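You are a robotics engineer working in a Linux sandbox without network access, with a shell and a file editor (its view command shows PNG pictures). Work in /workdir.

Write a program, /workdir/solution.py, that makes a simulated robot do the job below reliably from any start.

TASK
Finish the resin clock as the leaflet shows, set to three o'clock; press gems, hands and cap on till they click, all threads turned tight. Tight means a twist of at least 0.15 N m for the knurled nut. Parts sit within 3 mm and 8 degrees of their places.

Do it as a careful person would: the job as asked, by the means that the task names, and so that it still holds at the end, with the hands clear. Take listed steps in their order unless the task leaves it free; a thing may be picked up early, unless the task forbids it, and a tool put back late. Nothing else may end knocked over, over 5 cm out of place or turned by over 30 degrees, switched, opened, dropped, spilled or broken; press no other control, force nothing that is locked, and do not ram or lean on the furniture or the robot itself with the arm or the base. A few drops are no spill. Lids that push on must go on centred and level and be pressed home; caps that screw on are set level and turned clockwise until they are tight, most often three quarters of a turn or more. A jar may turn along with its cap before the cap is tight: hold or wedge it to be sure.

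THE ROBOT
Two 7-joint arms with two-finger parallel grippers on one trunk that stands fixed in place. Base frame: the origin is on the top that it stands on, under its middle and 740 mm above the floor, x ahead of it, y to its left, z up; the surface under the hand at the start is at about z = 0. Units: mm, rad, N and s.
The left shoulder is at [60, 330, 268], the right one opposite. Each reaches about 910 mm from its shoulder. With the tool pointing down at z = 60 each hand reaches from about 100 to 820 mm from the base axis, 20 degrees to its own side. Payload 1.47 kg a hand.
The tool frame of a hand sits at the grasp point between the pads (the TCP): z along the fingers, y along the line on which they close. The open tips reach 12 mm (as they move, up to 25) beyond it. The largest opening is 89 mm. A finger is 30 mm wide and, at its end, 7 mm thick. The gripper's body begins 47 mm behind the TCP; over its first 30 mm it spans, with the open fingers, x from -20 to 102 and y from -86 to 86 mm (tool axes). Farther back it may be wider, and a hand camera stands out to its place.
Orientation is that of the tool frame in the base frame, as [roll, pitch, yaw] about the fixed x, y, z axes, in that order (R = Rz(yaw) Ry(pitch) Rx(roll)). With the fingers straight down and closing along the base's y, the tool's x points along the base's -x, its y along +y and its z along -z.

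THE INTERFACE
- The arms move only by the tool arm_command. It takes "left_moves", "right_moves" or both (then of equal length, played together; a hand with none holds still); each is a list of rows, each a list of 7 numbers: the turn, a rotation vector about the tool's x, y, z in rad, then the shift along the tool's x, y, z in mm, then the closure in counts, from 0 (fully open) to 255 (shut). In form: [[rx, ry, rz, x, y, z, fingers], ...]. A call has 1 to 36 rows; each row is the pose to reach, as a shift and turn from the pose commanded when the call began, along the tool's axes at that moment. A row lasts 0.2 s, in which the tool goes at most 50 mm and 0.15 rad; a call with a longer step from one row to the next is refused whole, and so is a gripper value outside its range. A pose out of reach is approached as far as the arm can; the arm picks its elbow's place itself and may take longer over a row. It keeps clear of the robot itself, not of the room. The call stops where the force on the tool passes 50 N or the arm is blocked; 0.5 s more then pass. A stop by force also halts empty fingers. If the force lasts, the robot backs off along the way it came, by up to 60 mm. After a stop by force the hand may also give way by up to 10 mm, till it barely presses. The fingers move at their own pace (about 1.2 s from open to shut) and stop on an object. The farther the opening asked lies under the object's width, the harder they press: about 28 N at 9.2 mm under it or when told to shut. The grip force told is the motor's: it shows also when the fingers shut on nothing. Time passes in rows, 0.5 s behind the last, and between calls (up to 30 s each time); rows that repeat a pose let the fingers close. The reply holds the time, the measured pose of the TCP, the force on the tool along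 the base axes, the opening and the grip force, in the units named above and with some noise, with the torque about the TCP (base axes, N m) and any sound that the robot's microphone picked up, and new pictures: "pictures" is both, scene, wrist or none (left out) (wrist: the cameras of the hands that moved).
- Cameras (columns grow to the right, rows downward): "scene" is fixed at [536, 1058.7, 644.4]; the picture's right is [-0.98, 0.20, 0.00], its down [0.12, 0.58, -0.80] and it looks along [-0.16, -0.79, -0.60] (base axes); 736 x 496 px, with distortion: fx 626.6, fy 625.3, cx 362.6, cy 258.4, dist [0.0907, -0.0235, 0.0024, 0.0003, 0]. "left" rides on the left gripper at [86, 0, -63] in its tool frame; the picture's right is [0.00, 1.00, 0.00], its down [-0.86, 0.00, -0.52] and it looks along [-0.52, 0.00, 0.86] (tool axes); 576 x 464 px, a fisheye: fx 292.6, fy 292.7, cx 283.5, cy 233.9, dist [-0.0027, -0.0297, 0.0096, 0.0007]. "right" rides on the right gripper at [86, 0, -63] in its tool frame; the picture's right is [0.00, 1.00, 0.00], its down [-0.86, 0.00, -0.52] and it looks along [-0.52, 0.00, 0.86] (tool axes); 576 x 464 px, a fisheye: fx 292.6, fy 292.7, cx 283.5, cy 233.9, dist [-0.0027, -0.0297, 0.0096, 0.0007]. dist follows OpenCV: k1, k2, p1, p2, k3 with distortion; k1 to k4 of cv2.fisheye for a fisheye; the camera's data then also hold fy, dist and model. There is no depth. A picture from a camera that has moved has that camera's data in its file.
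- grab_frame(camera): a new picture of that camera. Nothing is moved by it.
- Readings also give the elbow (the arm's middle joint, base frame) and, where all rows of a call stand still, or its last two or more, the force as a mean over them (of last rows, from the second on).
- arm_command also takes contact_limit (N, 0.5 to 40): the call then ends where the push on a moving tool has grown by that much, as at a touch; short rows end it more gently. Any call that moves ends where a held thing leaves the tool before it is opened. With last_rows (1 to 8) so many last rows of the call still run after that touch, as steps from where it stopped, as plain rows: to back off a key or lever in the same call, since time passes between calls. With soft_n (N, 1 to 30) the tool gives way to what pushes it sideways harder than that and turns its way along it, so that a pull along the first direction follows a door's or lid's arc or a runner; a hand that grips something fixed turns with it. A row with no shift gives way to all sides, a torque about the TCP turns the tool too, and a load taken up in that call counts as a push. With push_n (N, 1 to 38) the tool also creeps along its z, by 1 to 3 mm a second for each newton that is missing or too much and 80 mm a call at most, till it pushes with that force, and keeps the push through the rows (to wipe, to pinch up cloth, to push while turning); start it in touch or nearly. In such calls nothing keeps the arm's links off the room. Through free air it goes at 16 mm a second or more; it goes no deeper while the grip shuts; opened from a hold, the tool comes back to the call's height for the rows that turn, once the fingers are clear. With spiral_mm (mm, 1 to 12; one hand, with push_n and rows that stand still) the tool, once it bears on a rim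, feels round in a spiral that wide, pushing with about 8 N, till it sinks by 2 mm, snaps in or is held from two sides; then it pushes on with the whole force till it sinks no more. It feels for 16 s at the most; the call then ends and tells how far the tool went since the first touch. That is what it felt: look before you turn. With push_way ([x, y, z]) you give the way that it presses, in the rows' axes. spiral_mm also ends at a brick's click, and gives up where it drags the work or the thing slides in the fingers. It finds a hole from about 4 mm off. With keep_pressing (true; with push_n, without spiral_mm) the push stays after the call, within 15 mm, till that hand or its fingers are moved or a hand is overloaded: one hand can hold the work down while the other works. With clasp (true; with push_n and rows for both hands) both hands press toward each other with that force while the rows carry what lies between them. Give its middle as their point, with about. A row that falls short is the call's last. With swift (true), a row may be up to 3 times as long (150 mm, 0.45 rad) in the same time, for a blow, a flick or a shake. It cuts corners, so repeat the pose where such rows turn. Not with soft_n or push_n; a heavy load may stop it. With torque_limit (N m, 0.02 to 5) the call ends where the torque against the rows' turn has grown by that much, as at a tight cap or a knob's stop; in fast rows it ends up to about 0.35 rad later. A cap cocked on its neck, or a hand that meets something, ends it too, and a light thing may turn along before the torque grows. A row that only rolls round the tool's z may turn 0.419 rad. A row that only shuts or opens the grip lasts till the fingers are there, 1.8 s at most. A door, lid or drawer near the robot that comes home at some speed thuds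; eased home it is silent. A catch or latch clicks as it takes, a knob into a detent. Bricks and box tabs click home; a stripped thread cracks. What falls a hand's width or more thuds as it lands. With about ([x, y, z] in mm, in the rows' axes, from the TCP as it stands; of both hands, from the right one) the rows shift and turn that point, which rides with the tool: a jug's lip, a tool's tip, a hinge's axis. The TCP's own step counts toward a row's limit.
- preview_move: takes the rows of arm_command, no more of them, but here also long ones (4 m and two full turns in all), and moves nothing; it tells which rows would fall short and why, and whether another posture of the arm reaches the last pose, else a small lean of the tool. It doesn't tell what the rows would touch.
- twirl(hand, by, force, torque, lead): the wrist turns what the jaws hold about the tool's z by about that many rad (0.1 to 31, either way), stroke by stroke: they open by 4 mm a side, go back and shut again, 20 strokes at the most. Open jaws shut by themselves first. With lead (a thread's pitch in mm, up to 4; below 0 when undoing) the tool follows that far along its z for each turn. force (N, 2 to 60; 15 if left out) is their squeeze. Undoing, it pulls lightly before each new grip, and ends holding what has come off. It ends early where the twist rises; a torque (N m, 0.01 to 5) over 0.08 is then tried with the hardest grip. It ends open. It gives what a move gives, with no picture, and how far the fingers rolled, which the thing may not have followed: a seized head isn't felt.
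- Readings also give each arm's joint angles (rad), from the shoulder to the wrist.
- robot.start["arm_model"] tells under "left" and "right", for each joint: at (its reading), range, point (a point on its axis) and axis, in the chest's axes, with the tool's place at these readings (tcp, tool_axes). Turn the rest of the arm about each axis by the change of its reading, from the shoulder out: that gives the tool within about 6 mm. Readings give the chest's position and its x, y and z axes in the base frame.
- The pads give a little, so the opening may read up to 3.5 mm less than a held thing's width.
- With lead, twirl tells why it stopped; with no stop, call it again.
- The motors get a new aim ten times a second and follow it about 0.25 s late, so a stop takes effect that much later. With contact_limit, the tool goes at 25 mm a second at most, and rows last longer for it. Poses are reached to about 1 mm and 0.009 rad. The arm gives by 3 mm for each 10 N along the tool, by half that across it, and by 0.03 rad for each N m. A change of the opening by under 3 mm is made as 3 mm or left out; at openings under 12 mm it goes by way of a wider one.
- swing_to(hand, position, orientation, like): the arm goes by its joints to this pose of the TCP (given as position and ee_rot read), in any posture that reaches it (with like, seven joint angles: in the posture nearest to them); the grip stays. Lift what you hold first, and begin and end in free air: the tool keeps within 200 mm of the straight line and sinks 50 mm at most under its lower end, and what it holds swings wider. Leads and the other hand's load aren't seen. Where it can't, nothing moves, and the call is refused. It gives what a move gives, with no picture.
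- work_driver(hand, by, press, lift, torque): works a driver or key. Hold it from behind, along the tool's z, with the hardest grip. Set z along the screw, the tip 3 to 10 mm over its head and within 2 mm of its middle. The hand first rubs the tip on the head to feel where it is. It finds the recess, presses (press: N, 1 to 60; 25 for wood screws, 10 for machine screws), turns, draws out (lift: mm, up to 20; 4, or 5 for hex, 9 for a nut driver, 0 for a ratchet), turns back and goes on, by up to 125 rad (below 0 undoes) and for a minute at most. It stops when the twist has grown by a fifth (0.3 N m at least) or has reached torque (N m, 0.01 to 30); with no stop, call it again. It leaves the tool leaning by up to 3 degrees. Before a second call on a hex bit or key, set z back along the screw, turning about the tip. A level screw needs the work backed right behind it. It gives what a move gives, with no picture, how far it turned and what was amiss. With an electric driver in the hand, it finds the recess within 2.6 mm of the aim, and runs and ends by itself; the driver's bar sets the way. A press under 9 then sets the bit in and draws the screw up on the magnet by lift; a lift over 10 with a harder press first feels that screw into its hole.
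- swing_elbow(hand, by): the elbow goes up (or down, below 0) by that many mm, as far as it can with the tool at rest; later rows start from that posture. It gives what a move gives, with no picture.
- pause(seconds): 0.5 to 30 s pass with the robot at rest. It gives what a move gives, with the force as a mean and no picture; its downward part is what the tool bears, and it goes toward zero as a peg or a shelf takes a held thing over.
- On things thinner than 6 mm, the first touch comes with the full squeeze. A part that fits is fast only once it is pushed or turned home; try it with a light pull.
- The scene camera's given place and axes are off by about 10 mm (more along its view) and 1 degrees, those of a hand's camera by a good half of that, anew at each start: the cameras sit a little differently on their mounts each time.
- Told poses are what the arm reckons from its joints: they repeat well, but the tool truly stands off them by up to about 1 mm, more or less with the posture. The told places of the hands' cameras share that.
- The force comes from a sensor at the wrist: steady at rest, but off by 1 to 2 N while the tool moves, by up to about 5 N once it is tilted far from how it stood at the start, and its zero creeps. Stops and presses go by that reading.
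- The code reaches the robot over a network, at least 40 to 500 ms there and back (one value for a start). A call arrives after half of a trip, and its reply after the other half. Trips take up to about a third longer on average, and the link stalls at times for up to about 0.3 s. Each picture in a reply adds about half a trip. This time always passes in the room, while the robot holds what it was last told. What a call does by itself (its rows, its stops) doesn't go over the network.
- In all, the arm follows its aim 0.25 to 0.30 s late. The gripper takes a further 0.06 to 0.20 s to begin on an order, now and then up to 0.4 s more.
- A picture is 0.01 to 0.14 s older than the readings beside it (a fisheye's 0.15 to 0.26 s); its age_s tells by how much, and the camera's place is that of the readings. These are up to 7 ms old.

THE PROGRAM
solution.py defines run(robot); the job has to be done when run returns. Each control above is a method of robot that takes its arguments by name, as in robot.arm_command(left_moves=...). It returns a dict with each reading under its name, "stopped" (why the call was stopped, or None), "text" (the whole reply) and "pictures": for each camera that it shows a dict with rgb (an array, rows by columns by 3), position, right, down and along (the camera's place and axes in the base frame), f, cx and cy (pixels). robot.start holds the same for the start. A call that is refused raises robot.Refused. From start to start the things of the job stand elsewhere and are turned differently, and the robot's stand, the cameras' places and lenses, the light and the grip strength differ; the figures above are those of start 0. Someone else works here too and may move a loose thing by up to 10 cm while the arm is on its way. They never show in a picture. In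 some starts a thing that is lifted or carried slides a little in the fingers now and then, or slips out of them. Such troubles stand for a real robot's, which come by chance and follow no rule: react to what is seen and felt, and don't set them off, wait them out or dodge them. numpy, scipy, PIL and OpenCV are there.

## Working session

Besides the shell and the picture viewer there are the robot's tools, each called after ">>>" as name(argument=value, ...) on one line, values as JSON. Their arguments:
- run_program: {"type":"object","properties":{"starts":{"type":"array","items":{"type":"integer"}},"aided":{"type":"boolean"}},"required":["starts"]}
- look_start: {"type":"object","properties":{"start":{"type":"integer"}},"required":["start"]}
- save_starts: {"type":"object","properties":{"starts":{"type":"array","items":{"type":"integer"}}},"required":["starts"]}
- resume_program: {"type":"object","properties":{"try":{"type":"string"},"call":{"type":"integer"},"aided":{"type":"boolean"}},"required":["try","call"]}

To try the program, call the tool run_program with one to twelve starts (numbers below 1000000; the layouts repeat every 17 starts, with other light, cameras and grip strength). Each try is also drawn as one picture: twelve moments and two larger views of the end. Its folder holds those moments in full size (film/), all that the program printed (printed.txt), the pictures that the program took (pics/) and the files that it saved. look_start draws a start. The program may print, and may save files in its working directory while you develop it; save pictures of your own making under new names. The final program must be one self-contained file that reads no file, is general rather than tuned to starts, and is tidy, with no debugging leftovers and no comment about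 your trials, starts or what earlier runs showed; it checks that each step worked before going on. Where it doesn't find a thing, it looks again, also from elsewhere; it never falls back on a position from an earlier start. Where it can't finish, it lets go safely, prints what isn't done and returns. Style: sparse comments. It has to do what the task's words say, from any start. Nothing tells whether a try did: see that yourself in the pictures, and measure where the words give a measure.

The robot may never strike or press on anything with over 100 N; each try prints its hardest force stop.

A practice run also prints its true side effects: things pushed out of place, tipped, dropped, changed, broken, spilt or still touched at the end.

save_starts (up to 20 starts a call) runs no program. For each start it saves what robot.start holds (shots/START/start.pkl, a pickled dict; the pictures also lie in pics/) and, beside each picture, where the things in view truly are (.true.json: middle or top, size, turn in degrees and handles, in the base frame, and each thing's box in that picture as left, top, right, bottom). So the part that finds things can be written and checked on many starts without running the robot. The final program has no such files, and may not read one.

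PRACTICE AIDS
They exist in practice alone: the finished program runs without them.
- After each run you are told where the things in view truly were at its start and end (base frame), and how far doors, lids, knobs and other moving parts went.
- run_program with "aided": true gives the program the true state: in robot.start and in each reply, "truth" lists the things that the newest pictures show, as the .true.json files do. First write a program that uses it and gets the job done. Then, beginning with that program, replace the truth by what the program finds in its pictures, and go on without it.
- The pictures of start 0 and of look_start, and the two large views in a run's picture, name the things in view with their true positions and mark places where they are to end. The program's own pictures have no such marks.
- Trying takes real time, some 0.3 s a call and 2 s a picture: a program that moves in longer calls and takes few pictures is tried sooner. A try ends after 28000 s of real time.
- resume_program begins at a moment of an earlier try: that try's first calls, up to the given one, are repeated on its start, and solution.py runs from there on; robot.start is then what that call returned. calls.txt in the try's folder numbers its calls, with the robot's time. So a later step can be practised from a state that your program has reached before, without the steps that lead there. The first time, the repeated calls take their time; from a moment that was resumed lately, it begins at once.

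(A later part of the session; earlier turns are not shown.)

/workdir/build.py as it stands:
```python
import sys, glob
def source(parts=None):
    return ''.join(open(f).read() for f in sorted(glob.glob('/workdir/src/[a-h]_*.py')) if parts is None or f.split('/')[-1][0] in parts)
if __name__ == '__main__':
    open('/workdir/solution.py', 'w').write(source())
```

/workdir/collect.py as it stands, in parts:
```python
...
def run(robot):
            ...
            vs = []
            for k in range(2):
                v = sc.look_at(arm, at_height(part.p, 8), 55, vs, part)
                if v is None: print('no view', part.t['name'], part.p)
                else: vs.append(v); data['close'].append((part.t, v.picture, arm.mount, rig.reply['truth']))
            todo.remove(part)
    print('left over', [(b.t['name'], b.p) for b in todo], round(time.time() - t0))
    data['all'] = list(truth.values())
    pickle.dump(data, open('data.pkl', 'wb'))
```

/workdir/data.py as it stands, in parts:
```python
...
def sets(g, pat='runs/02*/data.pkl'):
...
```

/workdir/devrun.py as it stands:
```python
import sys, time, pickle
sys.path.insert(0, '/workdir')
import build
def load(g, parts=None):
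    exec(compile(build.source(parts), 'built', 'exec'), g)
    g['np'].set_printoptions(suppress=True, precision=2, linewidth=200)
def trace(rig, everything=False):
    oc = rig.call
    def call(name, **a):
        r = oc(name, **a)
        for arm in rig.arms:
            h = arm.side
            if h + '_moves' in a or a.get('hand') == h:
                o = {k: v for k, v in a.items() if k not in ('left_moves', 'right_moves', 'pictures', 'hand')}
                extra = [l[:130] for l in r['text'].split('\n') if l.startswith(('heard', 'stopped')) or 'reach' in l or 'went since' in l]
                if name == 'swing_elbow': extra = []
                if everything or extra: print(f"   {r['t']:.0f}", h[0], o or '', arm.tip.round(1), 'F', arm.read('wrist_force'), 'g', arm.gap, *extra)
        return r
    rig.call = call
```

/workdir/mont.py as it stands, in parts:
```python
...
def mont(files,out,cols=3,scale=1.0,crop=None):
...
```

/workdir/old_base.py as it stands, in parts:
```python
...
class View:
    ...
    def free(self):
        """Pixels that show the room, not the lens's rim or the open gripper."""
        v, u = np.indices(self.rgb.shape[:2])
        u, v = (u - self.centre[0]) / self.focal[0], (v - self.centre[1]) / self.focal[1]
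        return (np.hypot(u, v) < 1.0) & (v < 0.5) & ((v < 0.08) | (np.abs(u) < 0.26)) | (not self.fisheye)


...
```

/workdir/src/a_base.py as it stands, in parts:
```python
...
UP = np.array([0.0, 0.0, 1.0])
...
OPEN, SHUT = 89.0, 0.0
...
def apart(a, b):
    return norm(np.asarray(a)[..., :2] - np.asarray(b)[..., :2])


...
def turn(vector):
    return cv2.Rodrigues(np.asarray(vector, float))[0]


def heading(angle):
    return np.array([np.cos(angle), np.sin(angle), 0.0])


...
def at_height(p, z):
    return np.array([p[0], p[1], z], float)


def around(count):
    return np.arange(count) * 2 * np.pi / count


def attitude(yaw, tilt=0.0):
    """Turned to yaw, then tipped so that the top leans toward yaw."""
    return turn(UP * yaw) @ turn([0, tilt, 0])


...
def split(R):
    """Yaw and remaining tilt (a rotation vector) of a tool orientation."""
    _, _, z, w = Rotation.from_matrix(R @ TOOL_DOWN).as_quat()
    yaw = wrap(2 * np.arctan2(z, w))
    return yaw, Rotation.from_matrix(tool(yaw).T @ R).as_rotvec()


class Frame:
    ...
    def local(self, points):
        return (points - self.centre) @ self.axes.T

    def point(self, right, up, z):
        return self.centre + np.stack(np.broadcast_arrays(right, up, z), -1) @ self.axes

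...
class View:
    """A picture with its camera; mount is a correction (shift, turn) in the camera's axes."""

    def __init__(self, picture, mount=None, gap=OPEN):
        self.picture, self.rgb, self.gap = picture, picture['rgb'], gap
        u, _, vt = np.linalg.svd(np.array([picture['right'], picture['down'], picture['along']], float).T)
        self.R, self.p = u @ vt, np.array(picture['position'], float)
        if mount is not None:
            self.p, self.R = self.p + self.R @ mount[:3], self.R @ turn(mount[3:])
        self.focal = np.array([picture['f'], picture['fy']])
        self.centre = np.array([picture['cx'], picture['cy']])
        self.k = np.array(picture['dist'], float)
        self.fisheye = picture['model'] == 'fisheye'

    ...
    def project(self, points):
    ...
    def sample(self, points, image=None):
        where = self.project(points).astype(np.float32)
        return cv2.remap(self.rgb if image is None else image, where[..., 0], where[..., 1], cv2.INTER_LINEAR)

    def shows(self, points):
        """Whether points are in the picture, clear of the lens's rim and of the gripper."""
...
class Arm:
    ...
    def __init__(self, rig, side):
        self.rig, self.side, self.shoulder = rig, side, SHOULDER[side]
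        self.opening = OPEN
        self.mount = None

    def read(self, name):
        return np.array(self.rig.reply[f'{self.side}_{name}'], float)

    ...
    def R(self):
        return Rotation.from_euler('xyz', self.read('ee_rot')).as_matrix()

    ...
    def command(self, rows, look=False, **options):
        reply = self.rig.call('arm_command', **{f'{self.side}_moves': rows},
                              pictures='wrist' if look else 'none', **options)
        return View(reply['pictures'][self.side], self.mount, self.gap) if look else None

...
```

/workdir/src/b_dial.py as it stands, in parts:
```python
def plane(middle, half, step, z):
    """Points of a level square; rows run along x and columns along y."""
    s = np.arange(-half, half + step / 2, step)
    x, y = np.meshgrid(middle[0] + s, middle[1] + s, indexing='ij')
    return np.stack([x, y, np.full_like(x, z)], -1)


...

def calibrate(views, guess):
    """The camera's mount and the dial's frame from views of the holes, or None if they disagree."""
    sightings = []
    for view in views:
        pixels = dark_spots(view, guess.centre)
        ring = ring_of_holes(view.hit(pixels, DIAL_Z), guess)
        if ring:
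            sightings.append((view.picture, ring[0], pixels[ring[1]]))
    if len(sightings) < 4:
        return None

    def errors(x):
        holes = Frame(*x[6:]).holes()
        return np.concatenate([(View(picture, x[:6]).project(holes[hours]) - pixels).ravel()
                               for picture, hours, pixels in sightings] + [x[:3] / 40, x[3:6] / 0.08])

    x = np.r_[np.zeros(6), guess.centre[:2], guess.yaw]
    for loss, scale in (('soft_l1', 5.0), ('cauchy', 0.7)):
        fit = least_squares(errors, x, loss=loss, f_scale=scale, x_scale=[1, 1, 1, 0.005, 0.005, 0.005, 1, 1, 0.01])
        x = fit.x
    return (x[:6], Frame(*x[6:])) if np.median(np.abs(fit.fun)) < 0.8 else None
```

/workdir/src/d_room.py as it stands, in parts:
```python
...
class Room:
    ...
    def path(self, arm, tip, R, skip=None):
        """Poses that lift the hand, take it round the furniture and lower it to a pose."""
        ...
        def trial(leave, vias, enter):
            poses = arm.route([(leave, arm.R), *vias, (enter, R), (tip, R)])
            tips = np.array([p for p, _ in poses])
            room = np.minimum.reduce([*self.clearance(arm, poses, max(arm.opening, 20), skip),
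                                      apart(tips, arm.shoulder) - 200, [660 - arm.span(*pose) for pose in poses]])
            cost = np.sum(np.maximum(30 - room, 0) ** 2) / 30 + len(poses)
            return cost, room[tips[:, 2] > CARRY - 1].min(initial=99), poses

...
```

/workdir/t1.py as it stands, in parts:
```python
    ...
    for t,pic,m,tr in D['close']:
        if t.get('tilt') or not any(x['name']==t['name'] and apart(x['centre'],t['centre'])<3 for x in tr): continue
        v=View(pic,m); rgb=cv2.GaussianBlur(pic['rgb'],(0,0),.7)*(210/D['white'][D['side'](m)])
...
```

```bash
cd /workdir; sed -i "s/if t.get('tilt') or not any(/if t.get('tilt') or 'cap' not in t['name'] and not any(/" t1.py; python3 t1.py | tail -2; python3 - <<'E'
import pickle
T=pickle.load(open('/workdir/truth.pkl','rb'))
for s in T: print(s,len(T[s]),[(t['name'],t['centre']) for t in T[s] if 'cap' in t['name']], sorted({t['name'] for t in T[s]}-{'black gem','red gem','orange gem','purple gem','green gem','pink rosette','knurled nut','hour hand','minute hand','spindle cap'}))
E
```

```text
knurled 2100 [[0.05, 0.3, 0.6], [-1.38, -1.16, -0.34], [3.03, 4.22, 5.34]]
spindle 300 [[0.23, 0.35, 0.42], [-1.68, -1.31, -1.05], [3.93, 4.19, 4.81]]
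0 16 [] []
1 16 [] []
2 16 [] []
3 16 [] []
4 16 [] []
5 16 [] []
6 16 [] []
7 16 [] []
8 16 [] []
9 16 [] []
10 16 [] []
11 16 [] []
12 16 [('spindle cap', [549.0, -410.0, 7.0])] []
13 16 [] []
14 16 [] []
15 16 [] []
16 16 [] []
```

View /workdir/v/sc.png

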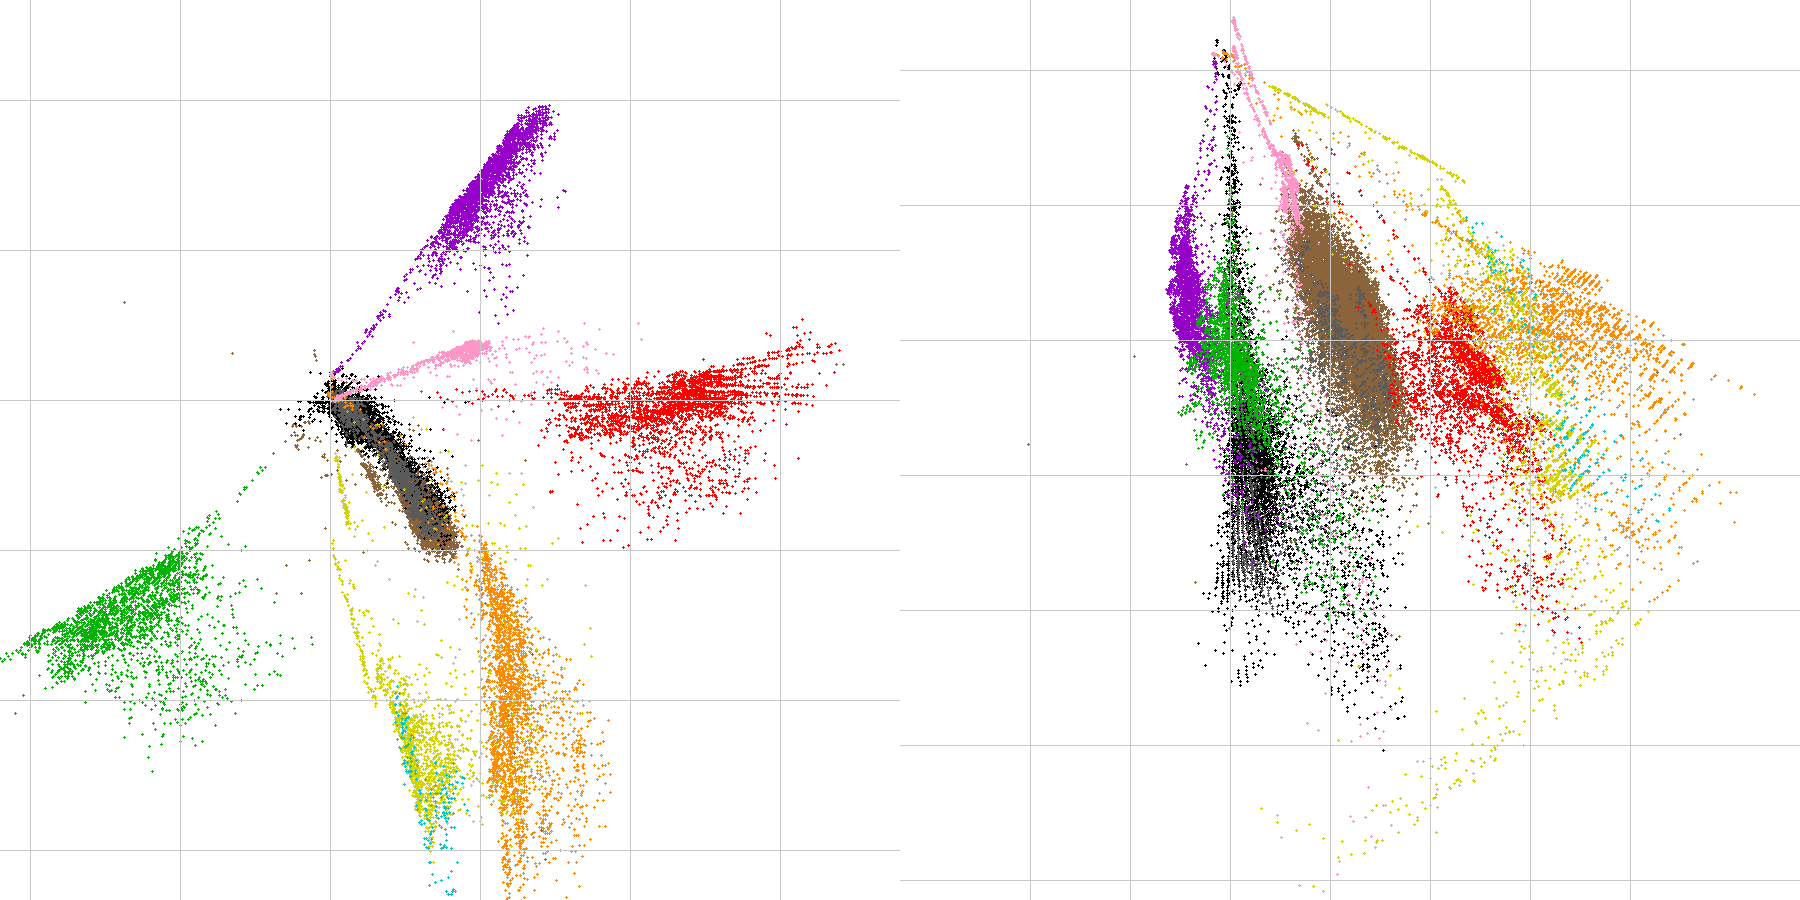

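```bash
cd /workdir; cat > t1.py <<'E'
import devrun, glob, dev, pickle, mont, data
from scipy.cluster.vq import kmeans2
devrun.load(globals(),'abde')
S={}
def add(k,px,n=150):
    if len(px)>5: S.setdefault(k,[]).append(px[np.random.choice(len(px),n)])
for D in data.sets(globals()):
    dial=D['dial']; print(D['name'], D.get('other'))
    for t,pic,m,tr in D['close']:
        if t.get('tilt') or 'cap' not in t['name'] and not any(x['name']==t['name'] and apart(x['centre'],t['centre'])<3 for x in tr): continue
        v=View(pic,m); rgb=(cv2.GaussianBlur(pic['rgb'],(0,0),.7)*(210/D['white'][D['side'](m)])).astype(np.float32)
        c=np.array(t['centre'],float); n=t['name']
        if 'gem' in n: r=t['size'][0]/2-1.8; P=[at_height(c,z)+r*heading(a) for a in around(12) for z in (9,17)]
        elif 'nut' in n: P=[at_height(c,z)+10.3*heading(a) for a in around(12) for z in (1,9)]
        elif 'cap' in n: P=[at_height(c,z)+5*heading(a) for a in around(12) for z in (2,10)]
        elif 'ros' in n: P=[at_height(c,z)+16*heading(a) for a in around(12) for z in (0,8)]
        elif 'hour' in n: P=[at_height(c,1)+3*heading(a) for a in around(12)]
        else: continue
        mask=np.zeros(rgb.shape[:2],np.uint8); cv2.fillConvexPoly(mask,cv2.convexHull(v.project(np.array(P)).round().astype(np.int32)),1)
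        add({'knurled':'brass','spindle':'brass','hour':'black'}.get(n.split()[0],n.split()[0]),rgb[mask>0])
        if 'hand' not in n:
            W=np.array([[at_height(c,0)+r*heading(a) for a in around(60)] for r in np.linspace(10,35,8)]); 
            big=cv2.dilate(mask,np.ones((13,13) if 'ros' not in n else (35,35),np.uint8))
            px=v.sample(W,rgb)[v.sample(W,big)==0]
            add('wood',px,100)
    for pic,m in D['survey']:
        v=View(pic,m); rgb=(cv2.GaussianBlur(pic['rgb'],(0,0),.7)*(210/D['white'][D['side'](m)])).astype(np.float32)
        def col(k,P,keep):
            add(k,v.sample(P,rgb)[v.shows(P)&keep],60)
        if apart(v.p,dial.centre)<200:
            P=plane(dial.centre,120,2.,32); r=apart(P,dial.centre); col('dial',P,(r>20)&(r<85)&(apart(P,dial.point(33,47,0))>17)); col('sun',P,apart(P,dial.point(33,47,0))<10)
            P=plane(dial.centre,180,2.,20); q=np.abs(dial.local(P)); col('plate',P,(q[...,:2].max(-1)<118)&(apart(P,dial.centre)>135))
            P=plane(dial.point(-260,-20,0),35,2.,15); col('holder',P,True)
def feat(p): L=np.log(p+10); return np.c_[L[:,0]-L[:,1],L[:,2]-L[:,1],.35*L.mean(1)]
def back(f): l=f[:,2]/.35; g=l-(f[:,0]+f[:,1])/3; return np.exp(np.c_[g+f[:,0],g,g+f[:,1]])-10
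for k,n in dict(wood=7,black=6,red=4,orange=4,purple=3,green=4,pink=4,brass=7,dial=7,sun=2,plate=2,holder=3).items():
    f=feat(np.vstack(S[k]).astype(float)); c,l=kmeans2(f,n,minit='++',seed=1,iter=30)
    print(k,[(tuple(int(x) for x in b.round()),round(float((l==i).mean()),2)) for i,b in enumerate(back(c))])
pickle.dump(S,open('colours.pkl','wb'))
E
python3 t1.py
```

```text
020_start16 None
021_start0 None
021_start11 None
021_start13 None
021_start4 None
021_start5 None
021_start6 None
wood [((118, 85, 54), 0.23), ((147, 119, 98), 0.12), ((127, 96, 67), 0.21), ((99, 67, 39), 0.11), ((76, 51, 33), 0.06), ((95, 69, 49), 0.11), ((127, 99, 76), 0.18)]
black [((42, 28, 18), 0.09), ((53, 48, 45), 0.44), ((34, 31, 29), 0.31), ((211, 208, 212), 0.02), ((81, 78, 78), 0.12), ((127, 124, 125), 0.03)]
red [((98, 25, 16), 0.13), ((143, 52, 48), 0.25), ((169, 45, 45), 0.44), ((165, 33, 34), 0.18)]
orange [((167, 91, 40), 0.29), ((171, 86, 24), 0.42), ((228, 191, 168), 0.03), ((187, 93, 15), 0.26)]
purple [((187, 163, 206), 0.03), ((107, 54, 135), 0.49), ((98, 57, 112), 0.48)]
green [((38, 61, 18), 0.14), ((51, 130, 53), 0.3), ((58, 120, 53), 0.34), ((69, 116, 61), 0.22)]
pink [((185, 111, 134), 0.6), ((207, 139, 162), 0.2), ((251, 231, 242), 0.13), ((47, 18, 21), 0.07)]
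brass [((178, 138, 42), 0.26), ((16, 6, 1), 0.04), ((61, 29, 2), 0.07), ((124, 86, 15), 0.28), ((93, 61, 11), 0.23), ((40, 18, 2), 0.06), ((227, 214, 136), 0.08)]
dial [((122, 186, 191), 0.18), ((36, 141, 164), 0.12), ((211, 212, 213), 0.44), ((54, 109, 139), 0.04), ((48, 145, 166), 0.05), ((28, 89, 128), 0.12), ((161, 192, 202), 0.06)]
sun [((205, 168, 68), 0.63), ((218, 184, 86), 0.37)]
plate [((151, 163, 152), 0.35), ((116, 130, 116), 0.65)]
holder [((214, 186, 143), 0.42), ((184, 155, 110), 0.13), ((223, 199, 162), 0.45)]
```

```bash
cd /workdir; cat > src/c_parts.py <<'E'


PALETTE = {
    'wood': [(170, 146, 128), (147, 119, 98), (127, 96, 67), (118, 85, 54), (95, 69, 49), (99, 67, 39), (70, 48, 32)],
    'holder': [(218, 192, 150), (184, 155, 110)],
    'clock': [(151, 163, 152), (116, 130, 116), (66, 76, 62), (122, 186, 191), (42, 143, 165), (28, 89, 128), (54, 109, 139)],
    'white': [(211, 210, 212), (165, 162, 160)],
    'black': [(14, 8, 5), (36, 24, 16), (34, 31, 29), (53, 48, 45), (82, 79, 79), (115, 112, 113)],
    'red': [(98, 25, 16), (143, 52, 48), (165, 35, 36), (200, 105, 105)],
    'orange': [(167, 91, 40), (171, 86, 24), (187, 93, 15), (105, 46, 10), (215, 130, 65)],
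    'purple': [(107, 54, 135), (92, 57, 106), (50, 24, 52), (165, 130, 190)],
    'green': [(38, 61, 18), (51, 130, 53), (69, 116, 61), (120, 170, 120)],
    'pink': [(185, 111, 134), (207, 139, 162), (235, 195, 210), (75, 34, 38)],
    'brass': [(178, 138, 42), (124, 86, 15), (93, 61, 11), (52, 27, 2), (227, 214, 136)]}
GROUNDS = ('wood', 'holder', 'clock')


def hue(rgb):
    r, g, b = np.moveaxis(np.log(np.asarray(rgb, np.float32) + 10), -1, 0)
    return np.stack([r - g, b - g, (r + g + b) / 9], -1)


def colours(view, points):
    """For each colour of the palette, how likely it is that the view shows it at the points."""
    seen = hue(view.sample(points, cv2.GaussianBlur(view.rgb, (0, 0), 0.6)) * view.balance).reshape(-1, 3)
    misses = np.array([cdist(seen, hue(shades)).min(1) for shades in PALETTE.values()])
    weights = np.exp((misses.min(0) - misses) / 0.03)
    return dict(zip(PALETTE, (weights / weights.sum(0)).reshape(-1, *points.shape[:2])))


def lathe(*profile, sides=12):
    return np.array([radius * heading(angle) + z * UP for radius, z in profile for angle in around(sides)])


def slab(height, *outline):
    return np.array([(x, side * y, z) for x, y in outline for side in (1, -1) for z in (0, height)], float)


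class Kind:
    """A sort of part: convex pieces around an upright axis, and the tilts at which it can come to rest."""

    def __init__(self, name, colour, pieces, width, middle, tilts=(0,), yaws=(0,), blade=()):
        self.name, self.colour, self.pieces, self.width, self.middle = name, colour, pieces, width, middle
        self.tilts, self.yaws = np.radians(tilts), yaws
        self.vertices = np.vstack(pieces)
        self.height, self.length = self.vertices[:, 2].max(), self.vertices[:, 0].max()
        self.spheres = np.array([(0, 0, middle, width / 2 + 1), *((x, 0, 0, 6) for x in blade)], float)


def gem(colour, r, tilts):
    pieces = [lathe((r, 8), (r, 17), (r * 0.55, 21)), lathe((2.7, 0), (3.5, 1), (3.5, 8), sides=8)]
    return Kind(f'{colour} gem', colour, pieces, 2 * r, 12.5, tilts)


def hand(name, *outline):
    return Kind(name, 'black', [lathe((8, 0), (8, 9)), slab(1.5, *outline)], 16, 4.5, (0, 180), around(36),
                np.arange(14, outline[-1][0], 10))


GEMS = {'black': gem('black', 11, (0, 45, 90, 141, 180)),
        **{colour: gem(colour, 9, (0, 53, 90, 135, 180)) for colour in ('red', 'orange', 'purple', 'green')}}
PETAL = slab(8, (0, 0), (16, 6.6), (21.5, 2), (22.5, 0))
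ROSETTE = Kind('rosette', 'pink', [PETAL @ turn(UP * angle) for angle in around(8)], 45, 4, yaws=around(32)[:4])
NUT = Kind('nut', 'brass', [lathe((12, 0), (12, 9), sides=16)], 24, 4.5, (0, 90))
HOUR_HAND = hand('hour hand', (6, 3.4), (40, 7.3), (56, 0))
MINUTE_HAND = hand('minute hand', (6, 3.4), (57.5, 5), (80, 0))
CAP = Kind('cap', 'brass', [lathe((7, 0), (7, 9.5), (5, 12), (1, 13))], 14, 6, (0, 90, 165))
KINDS = [*GEMS.values(), ROSETTE, NUT, HOUR_HAND, MINUTE_HAND, CAP]


class Part:
    """A part at rest on a floor, placed by the middle of its body."""

    def __init__(self, kind, x, y, yaw, tilt, floor):
        self.kind, self.yaw, self.tilt, self.floor = kind, yaw, tilt, floor
        self.R = attitude(yaw, tilt)
        lift = kind.middle * self.R[2, 2] - (kind.vertices @ self.R[2]).min()
        self.middle = np.array([x, y, floor + lift])
        self.foot = self.middle - kind.middle * self.R[:, 2]
        self.score = self.match = 0.0

    def shifted(self, dx, dy, dyaw):
        return Part(self.kind, self.middle[0] + dx, self.middle[1] + dy, self.yaw + dyaw, self.tilt, self.floor)

    def spheres(self):
        return np.c_[self.foot + self.kind.spheres[:, :3] @ self.R.T, self.kind.spheres[:, 3]]


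class Patch:
    """What one view says for and against a colour on a level square."""

    def __init__(self, view, place, half, colour):
        self.eye, self.z, self.step = view.p, place[2], half / 110
        points = plane(place, half, self.step, self.z)
        share, shown = colours(view, points), view.shows(points)
        self.corner, self.own = points[0, 0, :2], (share[colour] * shown).astype(np.float32)
        self.evidence = (self.own - sum(share[ground] for ground in GROUNDS) * shown).astype(np.float32)

    def outline(self, part):
        mask = np.zeros(self.own.shape, np.uint8)
        for piece in part.kind.pieces:
            rays = part.foot + piece @ part.R.T - self.eye
            cast = (self.eye + rays * ((self.z - self.eye[2]) / rays[:, 2:]))[:, :2]
            cells = ((cast - self.corner)[:, ::-1] * 16 / self.step).round().astype(np.int32)
            cv2.fillConvexPoly(mask, cv2.convexHull(cells), 1, shift=4)
        return mask

    def score(self, part):
        return float(np.vdot(self.outline(part), self.evidence)) * self.step ** 2

    def match(self, part):
        """How fully the colour fills the part's outline and leaves its surroundings free."""
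        mask = self.outline(part)
        rim = cv2.dilate(mask, np.ones((3, 3)), iterations=round(5 / self.step)) - mask
        return cv2.mean(self.evidence, mask)[0] - cv2.mean(self.own, rim)[0]


def polish(part, patches):
    def scored(trial):
        trial.score = np.mean([patch.score(trial) for patch in patches])
        return trial

    moves = [(1, 0, 0), (0, 1, 0)] + [(0, 0, 1 / part.kind.length)] * bool(part.tilt or len(part.kind.yaws) > 1)
    part = scored(part)
    for step in (4, 2, 1, 0.5, 0.25):
        for _ in range(6):
            best = max((scored(part.shifted(*np.multiply(move, s))) for move in moves for s in (step, -step)),
                       key=lambda trial: trial.score)
            if best.score <= part.score:
                break
            part = best
    part.match = np.mean([patch.match(part) for patch in patches])
    return part


def identify(views, place, kinds, floors):
    """The part of one of the kinds (all of a colour) that best explains what the views show near a place."""
    fits = []
    half = 22 + 1.3 * max(kind.length for kind in kinds)
    patches = [Patch(view, place, min(half, 100), kinds[0].colour) for view in views]
    for kind in kinds:
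        for tilt, floor in itertools.product(kind.tilts, floors):
            yaws = kind.yaws if len(kind.yaws) > 1 or np.sin(tilt) < 0.01 else around(12)
            trials = [Part(kind, *(place - x * np.cos(tilt) * heading(yaw))[:2], yaw, tilt, floor)
                      for yaw in yaws for x in kind.spheres[:, 0]]
            trials.sort(key=lambda trial: -sum(patch.score(trial) for patch in patches))
            fits += [polish(trial, patches) for trial in trials[:2]]
    return sorted(fits, key=lambda part: -part.score)
E
python3 - <<'E'
s=open('/workdir/src/a_base.py').read()
s=s.replace('''    def __init__(self, picture, mount=None, gap=OPEN):
        self.picture, self.rgb, self.gap = picture, picture['rgb'], gap
''','''    def __init__(self, picture, mount=None, balance=1.0, gap=OPEN):
        self.picture, self.rgb, self.balance, self.gap = picture, picture['rgb'], balance, gap
''')
s=s.replace("self.mount = None\n","self.mount, self.balance = None, 1.0\n").replace("self.mount, self.gap) if look","self.mount, self.balance, self.gap) if look")
open('/workdir/src/a_base.py','w').write(s)
E
cat > data.py <<'E'
import glob, pickle, numpy as np, os
def sets(g, pat='runs/02[01]*/data.pkl'):
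    View, Frame, plane = g['View'], g['Frame'], g['plane']
    for f in sorted(glob.glob(pat)):
        D=pickle.load(open(f,'rb')); D['name']=f.split('/')[1]
        d=list(D['dials'].values())[0]; dial=Frame(*d[0][:2],d[1])
        side=lambda m:[s for s,mm in D['mounts'].items() if np.allclose(m,mm)][0]
        c=f.replace('data.pkl','recal.pkl')
        if not os.path.exists(c):
            pickle.dump({s:(lambda r:(r[0],r[1].centre,r[1].yaw))(g['calibrate']([View(p) for p,mm in D['survey'] if side(mm)==s],dial)) for s in D['mounts']},open(c,'wb'))
        cal=pickle.load(open(c,'rb')); d=list(cal.values())[0]; D['dial']=dial=Frame(*d[1][:2],d[2]); D['cal']=cal
        bal={}
        for s,m in D['mounts'].items():
            vs=[View(p,m) for p,mm in D['survey'] if side(mm)==s][:5]
            P=plane(dial.point(-35,60,0),15,3.,32)
            bal[s]=210/np.median(np.vstack([v.sample(P)[v.shows(P)] for v in vs]),0)
        mk=lambda p,m:View(p,cal[side(m)][0],bal[side(m)])
        D['views']=[mk(p,m) for p,m in D['survey']]
        D['near']={}
        for t,p,m,tr in D['close']:
            if 'cap' in t['name'] or any(x['name']==t['name'] and g['apart'](x['centre'],t['centre'])<3 for x in tr):
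                D['near'].setdefault((t['name'],tuple(t['centre'])),(t,[]))[1].append(mk(p,m))
        yield D
E
cat > t1.py <<'E'
import devrun, glob, dev, pickle, mont, data, time
devrun.load(globals(),'abcde')
for D in data.sets(globals()):
    print(D['name'],{s:(c[0]*[1,1,1,57,57,57],c[1][:2],round(np.degrees(c[2]),2)) for s,c in D['cal'].items()})
    for t,vs in D['near'].values():
        n=t['name']; col={'knurled':'brass','spindle':'brass','hour':'black','minute':'black'}.get(n.split()[0],n.split()[0])
        t0=time.time()
        fs=identify(vs,np.array(t['centre'])+[3,-2,0],[k for k in KINDS if k.colour==col],[0]); p=fs[0]
        o=[f for f in fs if f.kind is not p.kind or f.tilt!=p.tilt]
        c=p.foot+p.R@[{'hour hand':24,'minute hand':36}.get(p.kind.name,0),0,p.kind.height/2]
        print(f"  {n:13s}{t['tilt']:4d} -> {p.kind.name:12s}{np.degrees(p.tilt):4.0f} err",(c-t['centre']).round(1),f"yaw {np.degrees(p.yaw)%360:.0f} {t['yaw']%360:.0f} sc {p.score:.0f} m {p.match:.2f}", o and f"next {o[0].kind.name} {np.degrees(o[0].tilt):.0f} {o[0].score/p.score:.2f}", f"{time.time()-t0:.1f}s")
E
python3 t1.py
```

```text
020_start16 {'right': (array([-4.52,  6.25,  1.74,  0.12,  0.02, -0.09]), array([ 359.95, -269.81]), np.float64(-0.09)), 'left': (array([ 7.14, -2.76,  3.03,  0.84,  0.66,  0.51]), array([ 359.75, -269.7 ]), np.float64(0.04))}
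  hour hand       0 -> hour hand      0 err [ 0.3  1.2 -0.5] yaw 213 215 sc 588 m 0.75 next hour hand 180 0.85 0.3s
  minute hand     0 -> minute hand    0 err [ 0.4 -0.2 -0.5] yaw 356 267 sc 578 m 0.62 next hour hand 0 0.73 0.3s
  knurled nut     0 -> nut            0 err [-0.2  0.  -0.5] yaw 0 350 sc 443 m 0.77 next nut 90 0.69 0.1s
  pink rosette    0 -> rosette        0 err [0.5 0.2 0. ] yaw 13 237 sc 1219 m 0.81 [] 0.1s
  black gem       0 -> black gem     90 err [-1. -1.  0.] yaw 30 313 sc 262 m 0.55 next black gem 45 0.98 0.3s
  orange gem      0 -> orange gem     0 err [ 0.   1.  -0.5] yaw 0 93 sc 304 m 0.83 next orange gem 135 0.83 0.1s
  green gem       0 -> green gem      0 err [-0.2 -0.2 -0.5] yaw 0 62 sc 291 m 0.82 next green gem 135 0.87 0.1s
  black gem       0 -> black gem    180 err [ 0.8  1.  -0.5] yaw 344 260 sc 344 m 0.87 next black gem 0 0.95 0.3s
  orange gem      0 -> orange gem     0 err [-0.2  1.  -0.5] yaw 0 110 sc 338 m 0.91 next orange gem 135 0.87 0.1s
  red gem         0 -> red gem        0 err [-0.5  0.8 -0.5] yaw 0 176 sc 305 m 0.85 next red gem 135 0.93 0.2s
  purple gem      0 -> purple gem     0 err [-0.8  0.5 -0.5] yaw 0 57 sc 236 m 0.67 next purple gem 53 0.86 0.1s
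  black gem       0 -> black gem     45 err [ 0.9 -0.1 -1.5] yaw 197 249 sc 299 m 0.63 next black gem 90 0.99 0.3s
  red gem         0 -> red gem        0 err [ 0.   0.2 -0.5] yaw 0 72 sc 299 m 0.84 next red gem 135 0.88 0.1s
  purple gem      0 -> purple gem     0 err [ 0.2  0.  -0.5] yaw 0 24 sc 296 m 0.84 next purple gem 53 0.89 0.1s
  black gem       0 -> black gem     90 err [1.8 2.2 0. ] yaw 237 196 sc 303 m 0.64 next black gem 45 0.99 0.3s
021_start0 {'left': (array([ 3.48,  2.57,  8.54, -0.33,  0.2 , -0.1 ]), array([417.26, 190.87]), np.float64(314.9)), 'right': (array([ 4.04, -2.43, -5.26, -0.25, -1.14,  2.47]), array([418.5 , 189.89]), np.float64(312.43))}
  pink rosette    0 -> rosette        0 err [0.5 0.5 0. ] yaw 355 130 sc 1547 m 0.93 [] 0.1s
  minute hand     0 -> minute hand    0 err [ 0.  -1.1 -0.5] yaw 87 357 sc 581 m 0.66 next hour hand 0 0.68 0.3s
  hour hand       0 -> hour hand      0 err [ 0.4 -0.5 -0.5] yaw 133 134 sc 603 m 0.76 next minute hand 0 0.63 0.3s
  knurled nut     0 -> nut            0 err [ 0.   0.  -0.5] yaw 0 324 sc 197 m 0.34 next cap 0 0.79 0.1s
  purple gem      0 -> purple gem     0 err [ 0.   0.2 -0.5] yaw 0 192 sc 288 m 0.87 next purple gem 135 0.88 0.1s
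  black gem       0 -> black gem    180 err [-0.5 -0.2 -0.5] yaw 0 57 sc 332 m 0.83 next black gem 0 0.95 0.3s
  red gem         0 -> red gem        0 err [-0.2  0.5 -0.5] yaw 0 5 sc 326 m 0.87 next red gem 135 0.86 0.1s
  orange gem      0 -> orange gem     0 err [ 0.8  0.2 -0.5] yaw 0 351 sc 338 m 0.90 next orange gem 135 0.83 0.1s
  red gem         0 -> red gem        0 err [ 0.2 -0.2 -0.5] yaw 0 1 sc 314 m 0.87 next red gem 53 0.91 0.2s
  green gem      90 -> green gem     90 err [ 0.8 -0.3  0. ] yaw 276 182 sc 302 m 0.85 next green gem 53 0.97 0.1s
  black gem       0 -> black gem     45 err [-0.9 -0.4 -1.5] yaw 310 122 sc 267 m 0.57 next black gem 90 0.98 0.2s
  black gem       0 -> black gem     45 err [-0.4  0.1 -1.5] yaw 356 287 sc 193 m 0.40 next black gem 90 0.99 0.2s
  orange gem      0 -> orange gem     0 err [ 0.5 -0.2 -0.5] yaw 0 210 sc 223 m 0.62 next orange gem 53 0.93 0.1s
021_start11 {'right': (array([ 1.27,  4.25, -6.05,  0.03,  0.05,  0.13]), array([ 309.18, -220.05]), np.float64(359.96)), 'left': (array([ 0.79, -2.82,  9.46, -0.41,  0.57,  0.27]), array([ 310.09, -220.24]), np.float64(359.92))}
  hour hand       0 -> hour hand      0 err [-0.6  1.1 -0.5] yaw 322 322 sc 627 m 0.79 next hour hand 180 0.86 0.3s
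  knurled nut     0 -> nut            0 err [-0.5  1.2 -0.5] yaw 0 291 sc 395 m 0.69 next nut 90 0.67 0.1s
  black gem       0 -> black gem     45 err [-1.   0.4 -1.5] yaw 269 356 sc 308 m 0.65 next black gem 90 0.99 0.3s
  red gem         0 -> red gem        0 err [-1.2  0.  -0.5] yaw 0 31 sc 284 m 0.79 next red gem 135 0.91 0.1s
  black gem       0 -> black gem     45 err [ 0.2 -0.1 -1.5] yaw 262 327 sc 345 m 0.70 next black gem 90 0.98 0.3s
  purple gem      0 -> purple gem     0 err [-0.5 -0.8 -0.5] yaw 0 44 sc 316 m 0.88 next purple gem 135 0.88 0.1s
  black gem       0 -> black gem     45 err [-0.2 -0.1 -1.5] yaw 267 95 sc 300 m 0.61 next black gem 90 0.97 0.3s
  green gem       0 -> green gem      0 err [-1.5 -0.2 -0.5] yaw 0 186 sc 296 m 0.83 next green gem 135 0.90 0.1s
  minute hand     0 -> minute hand    0 err [-0.8 -0.8 -0.5] yaw 134 42 sc 740 m 0.71 next hour hand 0 0.75 0.3s
  black gem       0 -> black gem     45 err [-0.7 -1.8 -1.5] yaw 50 68 sc 388 m 0.73 next black gem 141 0.98 0.3s
  orange gem      0 -> orange gem     0 err [-1.  -0.5 -0.5] yaw 0 347 sc 291 m 0.82 next orange gem 135 0.85 0.1s
  orange gem      0 -> orange gem     0 err [ 0.  -1.  -0.5] yaw 0 200 sc 244 m 0.68 next orange gem 135 0.81 0.1s
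  purple gem      0 -> purple gem     0 err [ 0.5 -0.2 -0.5] yaw 0 126 sc 311 m 0.84 next purple gem 135 0.81 0.1s
  green gem       0 -> green gem      0 err [ 0.  -1.  -0.5] yaw 0 181 sc 322 m 0.91 next green gem 53 0.86 0.1s
021_start13 {'left': (array([  0.42,   4.25, -10.89,   0.07,  -0.95,  -0.27]), array([417.75, 190.47]), np.float64(315.01)), 'right': (array([ 0.39,  3.24, -9.84,  0.33,  0.31, -0.49]), array([417.86, 190.77]), np.float64(314.85))}
  pink rosette    0 -> rosette        0 err [ 0.5 -0.5  0. ] yaw 17 197 sc 1397 m 0.91 [] 0.1s
  minute hand     0 -> minute hand    0 err [ 1.4 -1.9 -0.5] yaw 111 21 sc 590 m 0.66 next minute hand 180 0.90 0.3s
  knurled nut     0 -> nut            0 err [ 0.  -1.5 -0.5] yaw 0 244 sc 432 m 0.75 next nut 90 0.69 0.1s
  black gem      90 -> black gem    141 err [ 2.1 -5.3  1. ] yaw 85 206 sc 228 m 0.44 next black gem 90 0.99 0.3s
  orange gem     53 -> orange gem   180 err [-0.5 -0.8  2.5] yaw 271 115 sc 287 m 0.78 next orange gem 53 0.98 0.1s
  green gem       0 -> green gem      0 err [ 1.5 -0.5 -0.5] yaw 0 356 sc 301 m 0.84 next green gem 135 0.87 0.1s
  red gem         0 -> red gem        0 err [ 1.   0.2 -0.5] yaw 0 262 sc 307 m 0.85 next red gem 135 0.85 0.1s
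  green gem       0 -> green gem      0 err [ 0.5 -0.2 -0.5] yaw 0 343 sc 312 m 0.85 next green gem 135 0.85 0.1s
  red gem         0 -> red gem        0 err [ 0.2  0.  -0.5] yaw 0 60 sc 298 m 0.83 next red gem 135 0.88 0.1s
  orange gem    180 -> orange gem   180 err [ 0.2 -0.8 -0.5] yaw 0 356 sc 321 m 0.90 next orange gem 53 0.96 0.2s
  purple gem      0 -> purple gem     0 err [ 0.5 -0.5 -0.5] yaw 0 66 sc 302 m 0.85 next purple gem 135 0.89 0.1s
  black gem       0 -> black gem     90 err [-1.5 -3.   0. ] yaw 30 179 sc 282 m 0.60 next black gem 45 1.00 0.3s
  black gem       0 -> black gem     90 err [-1.5 -1.   0. ] yaw 359 102 sc 369 m 0.63 next black gem 45 1.00 0.3s
  black gem       0 -> black gem     90 err [ 1.1 -2.9  0. ] yaw 108 56 sc 235 m 0.51 next black gem 45 1.00 0.3s
  purple gem      0 -> purple gem     0 err [ 0.8  0.  -0.5] yaw 0 45 sc 312 m 0.88 next purple gem 135 0.89 0.1s
  hour hand       0 -> hour hand      0 err [ 0.9 -1.  -0.5] yaw 267 268 sc 522 m 0.72 next hour hand 180 0.94 0.2s
021_start4 {'right': (array([ 4.14,  3.2 , -4.38,  0.42,  0.04, -0.45]), array([ 374.07, -148.72]), np.float64(45.02)), 'left': (array([ -0.13,   4.49, -11.42,  -0.75,   0.28,   0.06]), array([ 374.38, -148.37]), np.float64(44.93))}
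  knurled nut     0 -> nut            0 err [-0.5  0.  -0.5] yaw 0 21 sc 396 m 0.69 next nut 90 0.72 0.1s
  hour hand       0 -> hour hand      0 err [-1.1 -0.5 -0.5] yaw 134 134 sc 613 m 0.78 next minute hand 0 0.61 0.3s
  pink rosette    0 -> rosette        0 err [-0.8 -1.   0. ] yaw 28 118 sc 1203 m 0.77 [] 0.1s
  minute hand     0 -> minute hand    0 err [-0.8  0.5 -0.5] yaw 43 315 sc 601 m 0.68 next hour hand 0 0.77 0.3s
  black gem       0 -> black gem     45 err [-1.6  0.1 -1.5] yaw 17 220 sc 352 m 0.67 next black gem 90 0.99 0.3s
  orange gem     90 -> orange gem    90 err [-0.7  0.8 -0. ] yaw 298 45 sc 255 m 0.70 next orange gem 135 1.00 0.1s
  black gem       0 -> black gem     45 err [-1.2 -0.1 -1.5] yaw 3 1 sc 393 m 0.73 next black gem 90 0.98 0.3s
  black gem       0 -> black gem     90 err [-1.6 -1.2  0. ] yaw 37 99 sc 324 m 0.67 next black gem 45 0.99 0.3s
  red gem         0 -> red gem        0 err [-0.5 -0.2 -0.5] yaw 0 314 sc 310 m 0.86 next red gem 135 0.87 0.1s
  green gem       0 -> green gem      0 err [ 0.  -1.2 -0.5] yaw 0 220 sc 286 m 0.80 next green gem 53 0.88 0.1s
  orange gem      0 -> orange gem     0 err [-0.2 -0.8 -0.5] yaw 0 79 sc 319 m 0.86 next orange gem 135 0.87 0.1s
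  red gem         0 -> red gem        0 err [-0.5 -1.2 -0.5] yaw 0 208 sc 328 m 0.92 next red gem 53 0.88 0.1s
  green gem       0 -> green gem      0 err [ 0.5 -0.5 -0.5] yaw 0 233 sc 312 m 0.84 next green gem 53 0.83 0.1s
  purple gem      0 -> purple gem     0 err [ 0.  -0.8 -0.5] yaw 0 217 sc 290 m 0.88 next purple gem 135 0.87 0.1s
  purple gem      0 -> purple gem     0 err [ 0.5 -0.8 -0.5] yaw 0 32 sc 311 m 0.84 next purple gem 53 0.82 0.1s
021_start5 {'right': (array([ -2.99,  -5.19, -12.37,  -0.35,  -0.62,  -0.17]), array([ 359.89, -169.85]), np.float64(-0.05)), 'left': (array([-4.67, -1.52,  4.05,  0.23,  0.18, -0.54]), array([ 360.38, -170.05]), np.float64(0.08))}
  knurled nut     0 -> nut            0 err [-0.2  0.5 -0.5] yaw 0 152 sc 447 m 0.76 next nut 90 0.71 0.1s
  pink rosette    0 -> rosette        0 err [0.  0.2 0. ] yaw 11 281 sc 1443 m 0.92 [] 0.1s
  minute hand     0 -> minute hand    0 err [-0.2  0.5 -0.5] yaw 208 118 sc 593 m 0.67 next minute hand 180 0.75 0.3s
  hour hand       0 -> hour hand      0 err [-0.  -0.9 -0.5] yaw 77 76 sc 566 m 0.71 next hour hand 180 0.80 0.3s
  black gem       0 -> black gem     45 err [-0.4  0.2 -1.5] yaw 351 177 sc 311 m 0.62 next black gem 90 1.00 0.3s
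  purple gem      0 -> purple gem     0 err [-0.8  0.2 -0.5] yaw 0 45 sc 294 m 0.86 next purple gem 53 0.88 0.2s
  spindle cap     0 -> cap            0 err [-0.2  0.5 -0.5] yaw 0 196 sc 134 m 0.83 next cap 90 0.88 0.1s
  black gem       0 -> black gem     45 err [ 0.1 -0.1 -1.5] yaw 50 210 sc 297 m 0.62 next black gem 90 0.99 0.3s
  black gem     141 -> black gem     90 err [-1.5  3.4 -1. ] yaw 286 248 sc 232 m 0.49 next black gem 45 0.98 0.3s
  orange gem      0 -> orange gem     0 err [-0.2  0.2 -0.5] yaw 0 210 sc 352 m 0.92 next orange gem 53 0.87 0.1s
  purple gem      0 -> purple gem     0 err [ 0.   0.5 -0.5] yaw 0 277 sc 317 m 0.86 next purple gem 135 0.85 0.2s
  orange gem      0 -> orange gem     0 err [-0.8 -0.8 -0.5] yaw 0 64 sc 366 m 0.91 next orange gem 53 0.89 0.1s
  green gem       0 -> green gem      0 err [-0.2 -0.2 -0.5] yaw 0 43 sc 315 m 0.85 next green gem 135 0.89 0.1s
  red gem         0 -> red gem        0 err [ 0.2  0.2 -0.5] yaw 0 105 sc 327 m 0.88 next red gem 135 0.84 0.1s
  green gem       0 -> green gem      0 err [ 0.   0.2 -0.5] yaw 0 3 sc 308 m 0.83 next green gem 135 0.90 0.1s
021_start6 {'right': (array([ 0.65,  5.67,  0.5 , -0.27,  0.79, -0.72]), array([ 359.64, -170.26]), np.float64(359.98)), 'left': (array([1.49, 1.84, 0.75, 0.33, 0.25, 0.02]), array([ 359.81, -170.83]), np.float64(360.0))}
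  hour hand       0 -> hour hand      0 err [-0.1  0.6 -0.5] yaw 165 166 sc 612 m 0.74 next minute hand 0 0.64 0.3s
  minute hand     0 -> minute hand    0 err [-0.8 -0.2 -0.5] yaw 223 134 sc 688 m 0.75 next hour hand 0 0.70 0.3s
  pink rosette    0 -> rosette        0 err [-0.5  0.   0. ] yaw 27 297 sc 1173 m 0.77 [] 0.1s
  black gem       0 -> black gem     45 err [-0.4 -0.2 -1.5] yaw 323 168 sc 289 m 0.61 next black gem 90 0.98 0.3s
  green gem     180 -> green gem    180 err [-1.   0.2 -0.5] yaw 347 122 sc 289 m 0.87 next green gem 135 0.93 0.1s
  knurled nut     0 -> nut            0 err [ 0.  -0.2 -0.5] yaw 0 282 sc 401 m 0.72 next nut 90 0.62 0.1s
  purple gem      0 -> purple gem     0 err [-0.5 -0.5 -0.5] yaw 0 285 sc 324 m 0.89 next purple gem 135 0.83 0.2s
  purple gem     90 -> purple gem   180 err [-2.5 -0.8  1.5] yaw 352 274 sc 259 m 0.73 next purple gem 135 0.98 0.2s
  red gem         0 -> red gem        0 err [-0.5  0.2 -0.5] yaw 0 39 sc 318 m 0.89 next red gem 135 0.87 0.2s
  black gem       0 -> black gem     45 err [-0.7  0.8 -1.5] yaw 297 282 sc 275 m 0.59 next black gem 90 0.97 0.3s
  orange gem      0 -> orange gem     0 err [-0.5 -0.5 -0.5] yaw 0 234 sc 307 m 0.84 next orange gem 135 0.85 0.1s
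  green gem       0 -> green gem      0 err [ 0.2  0.2 -0.5] yaw 0 296 sc 293 m 0.83 next green gem 135 0.89 0.1s
  black gem       0 -> black gem     45 err [ 0.5 -1.  -1.5] yaw 223 100 sc 331 m 0.67 next black gem 90 0.98 0.3s
  orange gem      0 -> orange gem     0 err [-0.5  0.  -0.5] yaw 0 336 sc 328 m 0.91 next orange gem 53 0.86 0.2s
  black gem       0 -> black gem     45 err [-0.5 -0.5 -1.5] yaw 46 194 sc 335 m 0.68 next black gem 90 0.98 0.3s
  red gem         0 -> red gem        0 err [-0.2 -0.8 -0.5] yaw 0 106 sc 307 m 0.86 next red gem 135 0.87 0.1s
```

```bash
cd /workdir; cat > t2.py <<'E'
import devrun, glob, dev, pickle, mont, data, time
devrun.load(globals(),'abcde')
ims=[]
for D in data.sets(globals()):
    n=0
    for t,vs in D['near'].values():
        if not (t['tilt'] or t['name']=='black gem' and (n:=n+1)<2): continue
        col=t['name'].split()[0]; c=np.array(t['centre']); k=GEMS[col]
        fs=identify(vs,c,[k],[0]); p=[f for f in fs if abs(np.degrees(f.tilt)-t['tilt'])<9][0]
        for v in vs:
            P=Patch(v,c,22,col); im=v.sample(plane(c,22,P.step,c[2]))[...,::-1]*(v.balance[::-1]*1.4); im=im.clip(0,255).astype(np.uint8).copy()
            ev=np.repeat((P.evidence*127+128).clip(0,255).astype(np.uint8)[...,None],3,-1).copy()
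            for q,cc in ((fs[0],(0,0,255)),(p,(0,255,0))): cv2.drawContours(ev,cv2.findContours(P.outline(q),0,1)[0],-1,cc,1)
            cv2.putText(im,str(t['tilt']),(3,14),0,.5,(0,255,255)); ims+=[im,ev]
mont.mont(ims,'v/ev.png',12,0.66)
E
python3 t2.py
```

```text
(no output)
```

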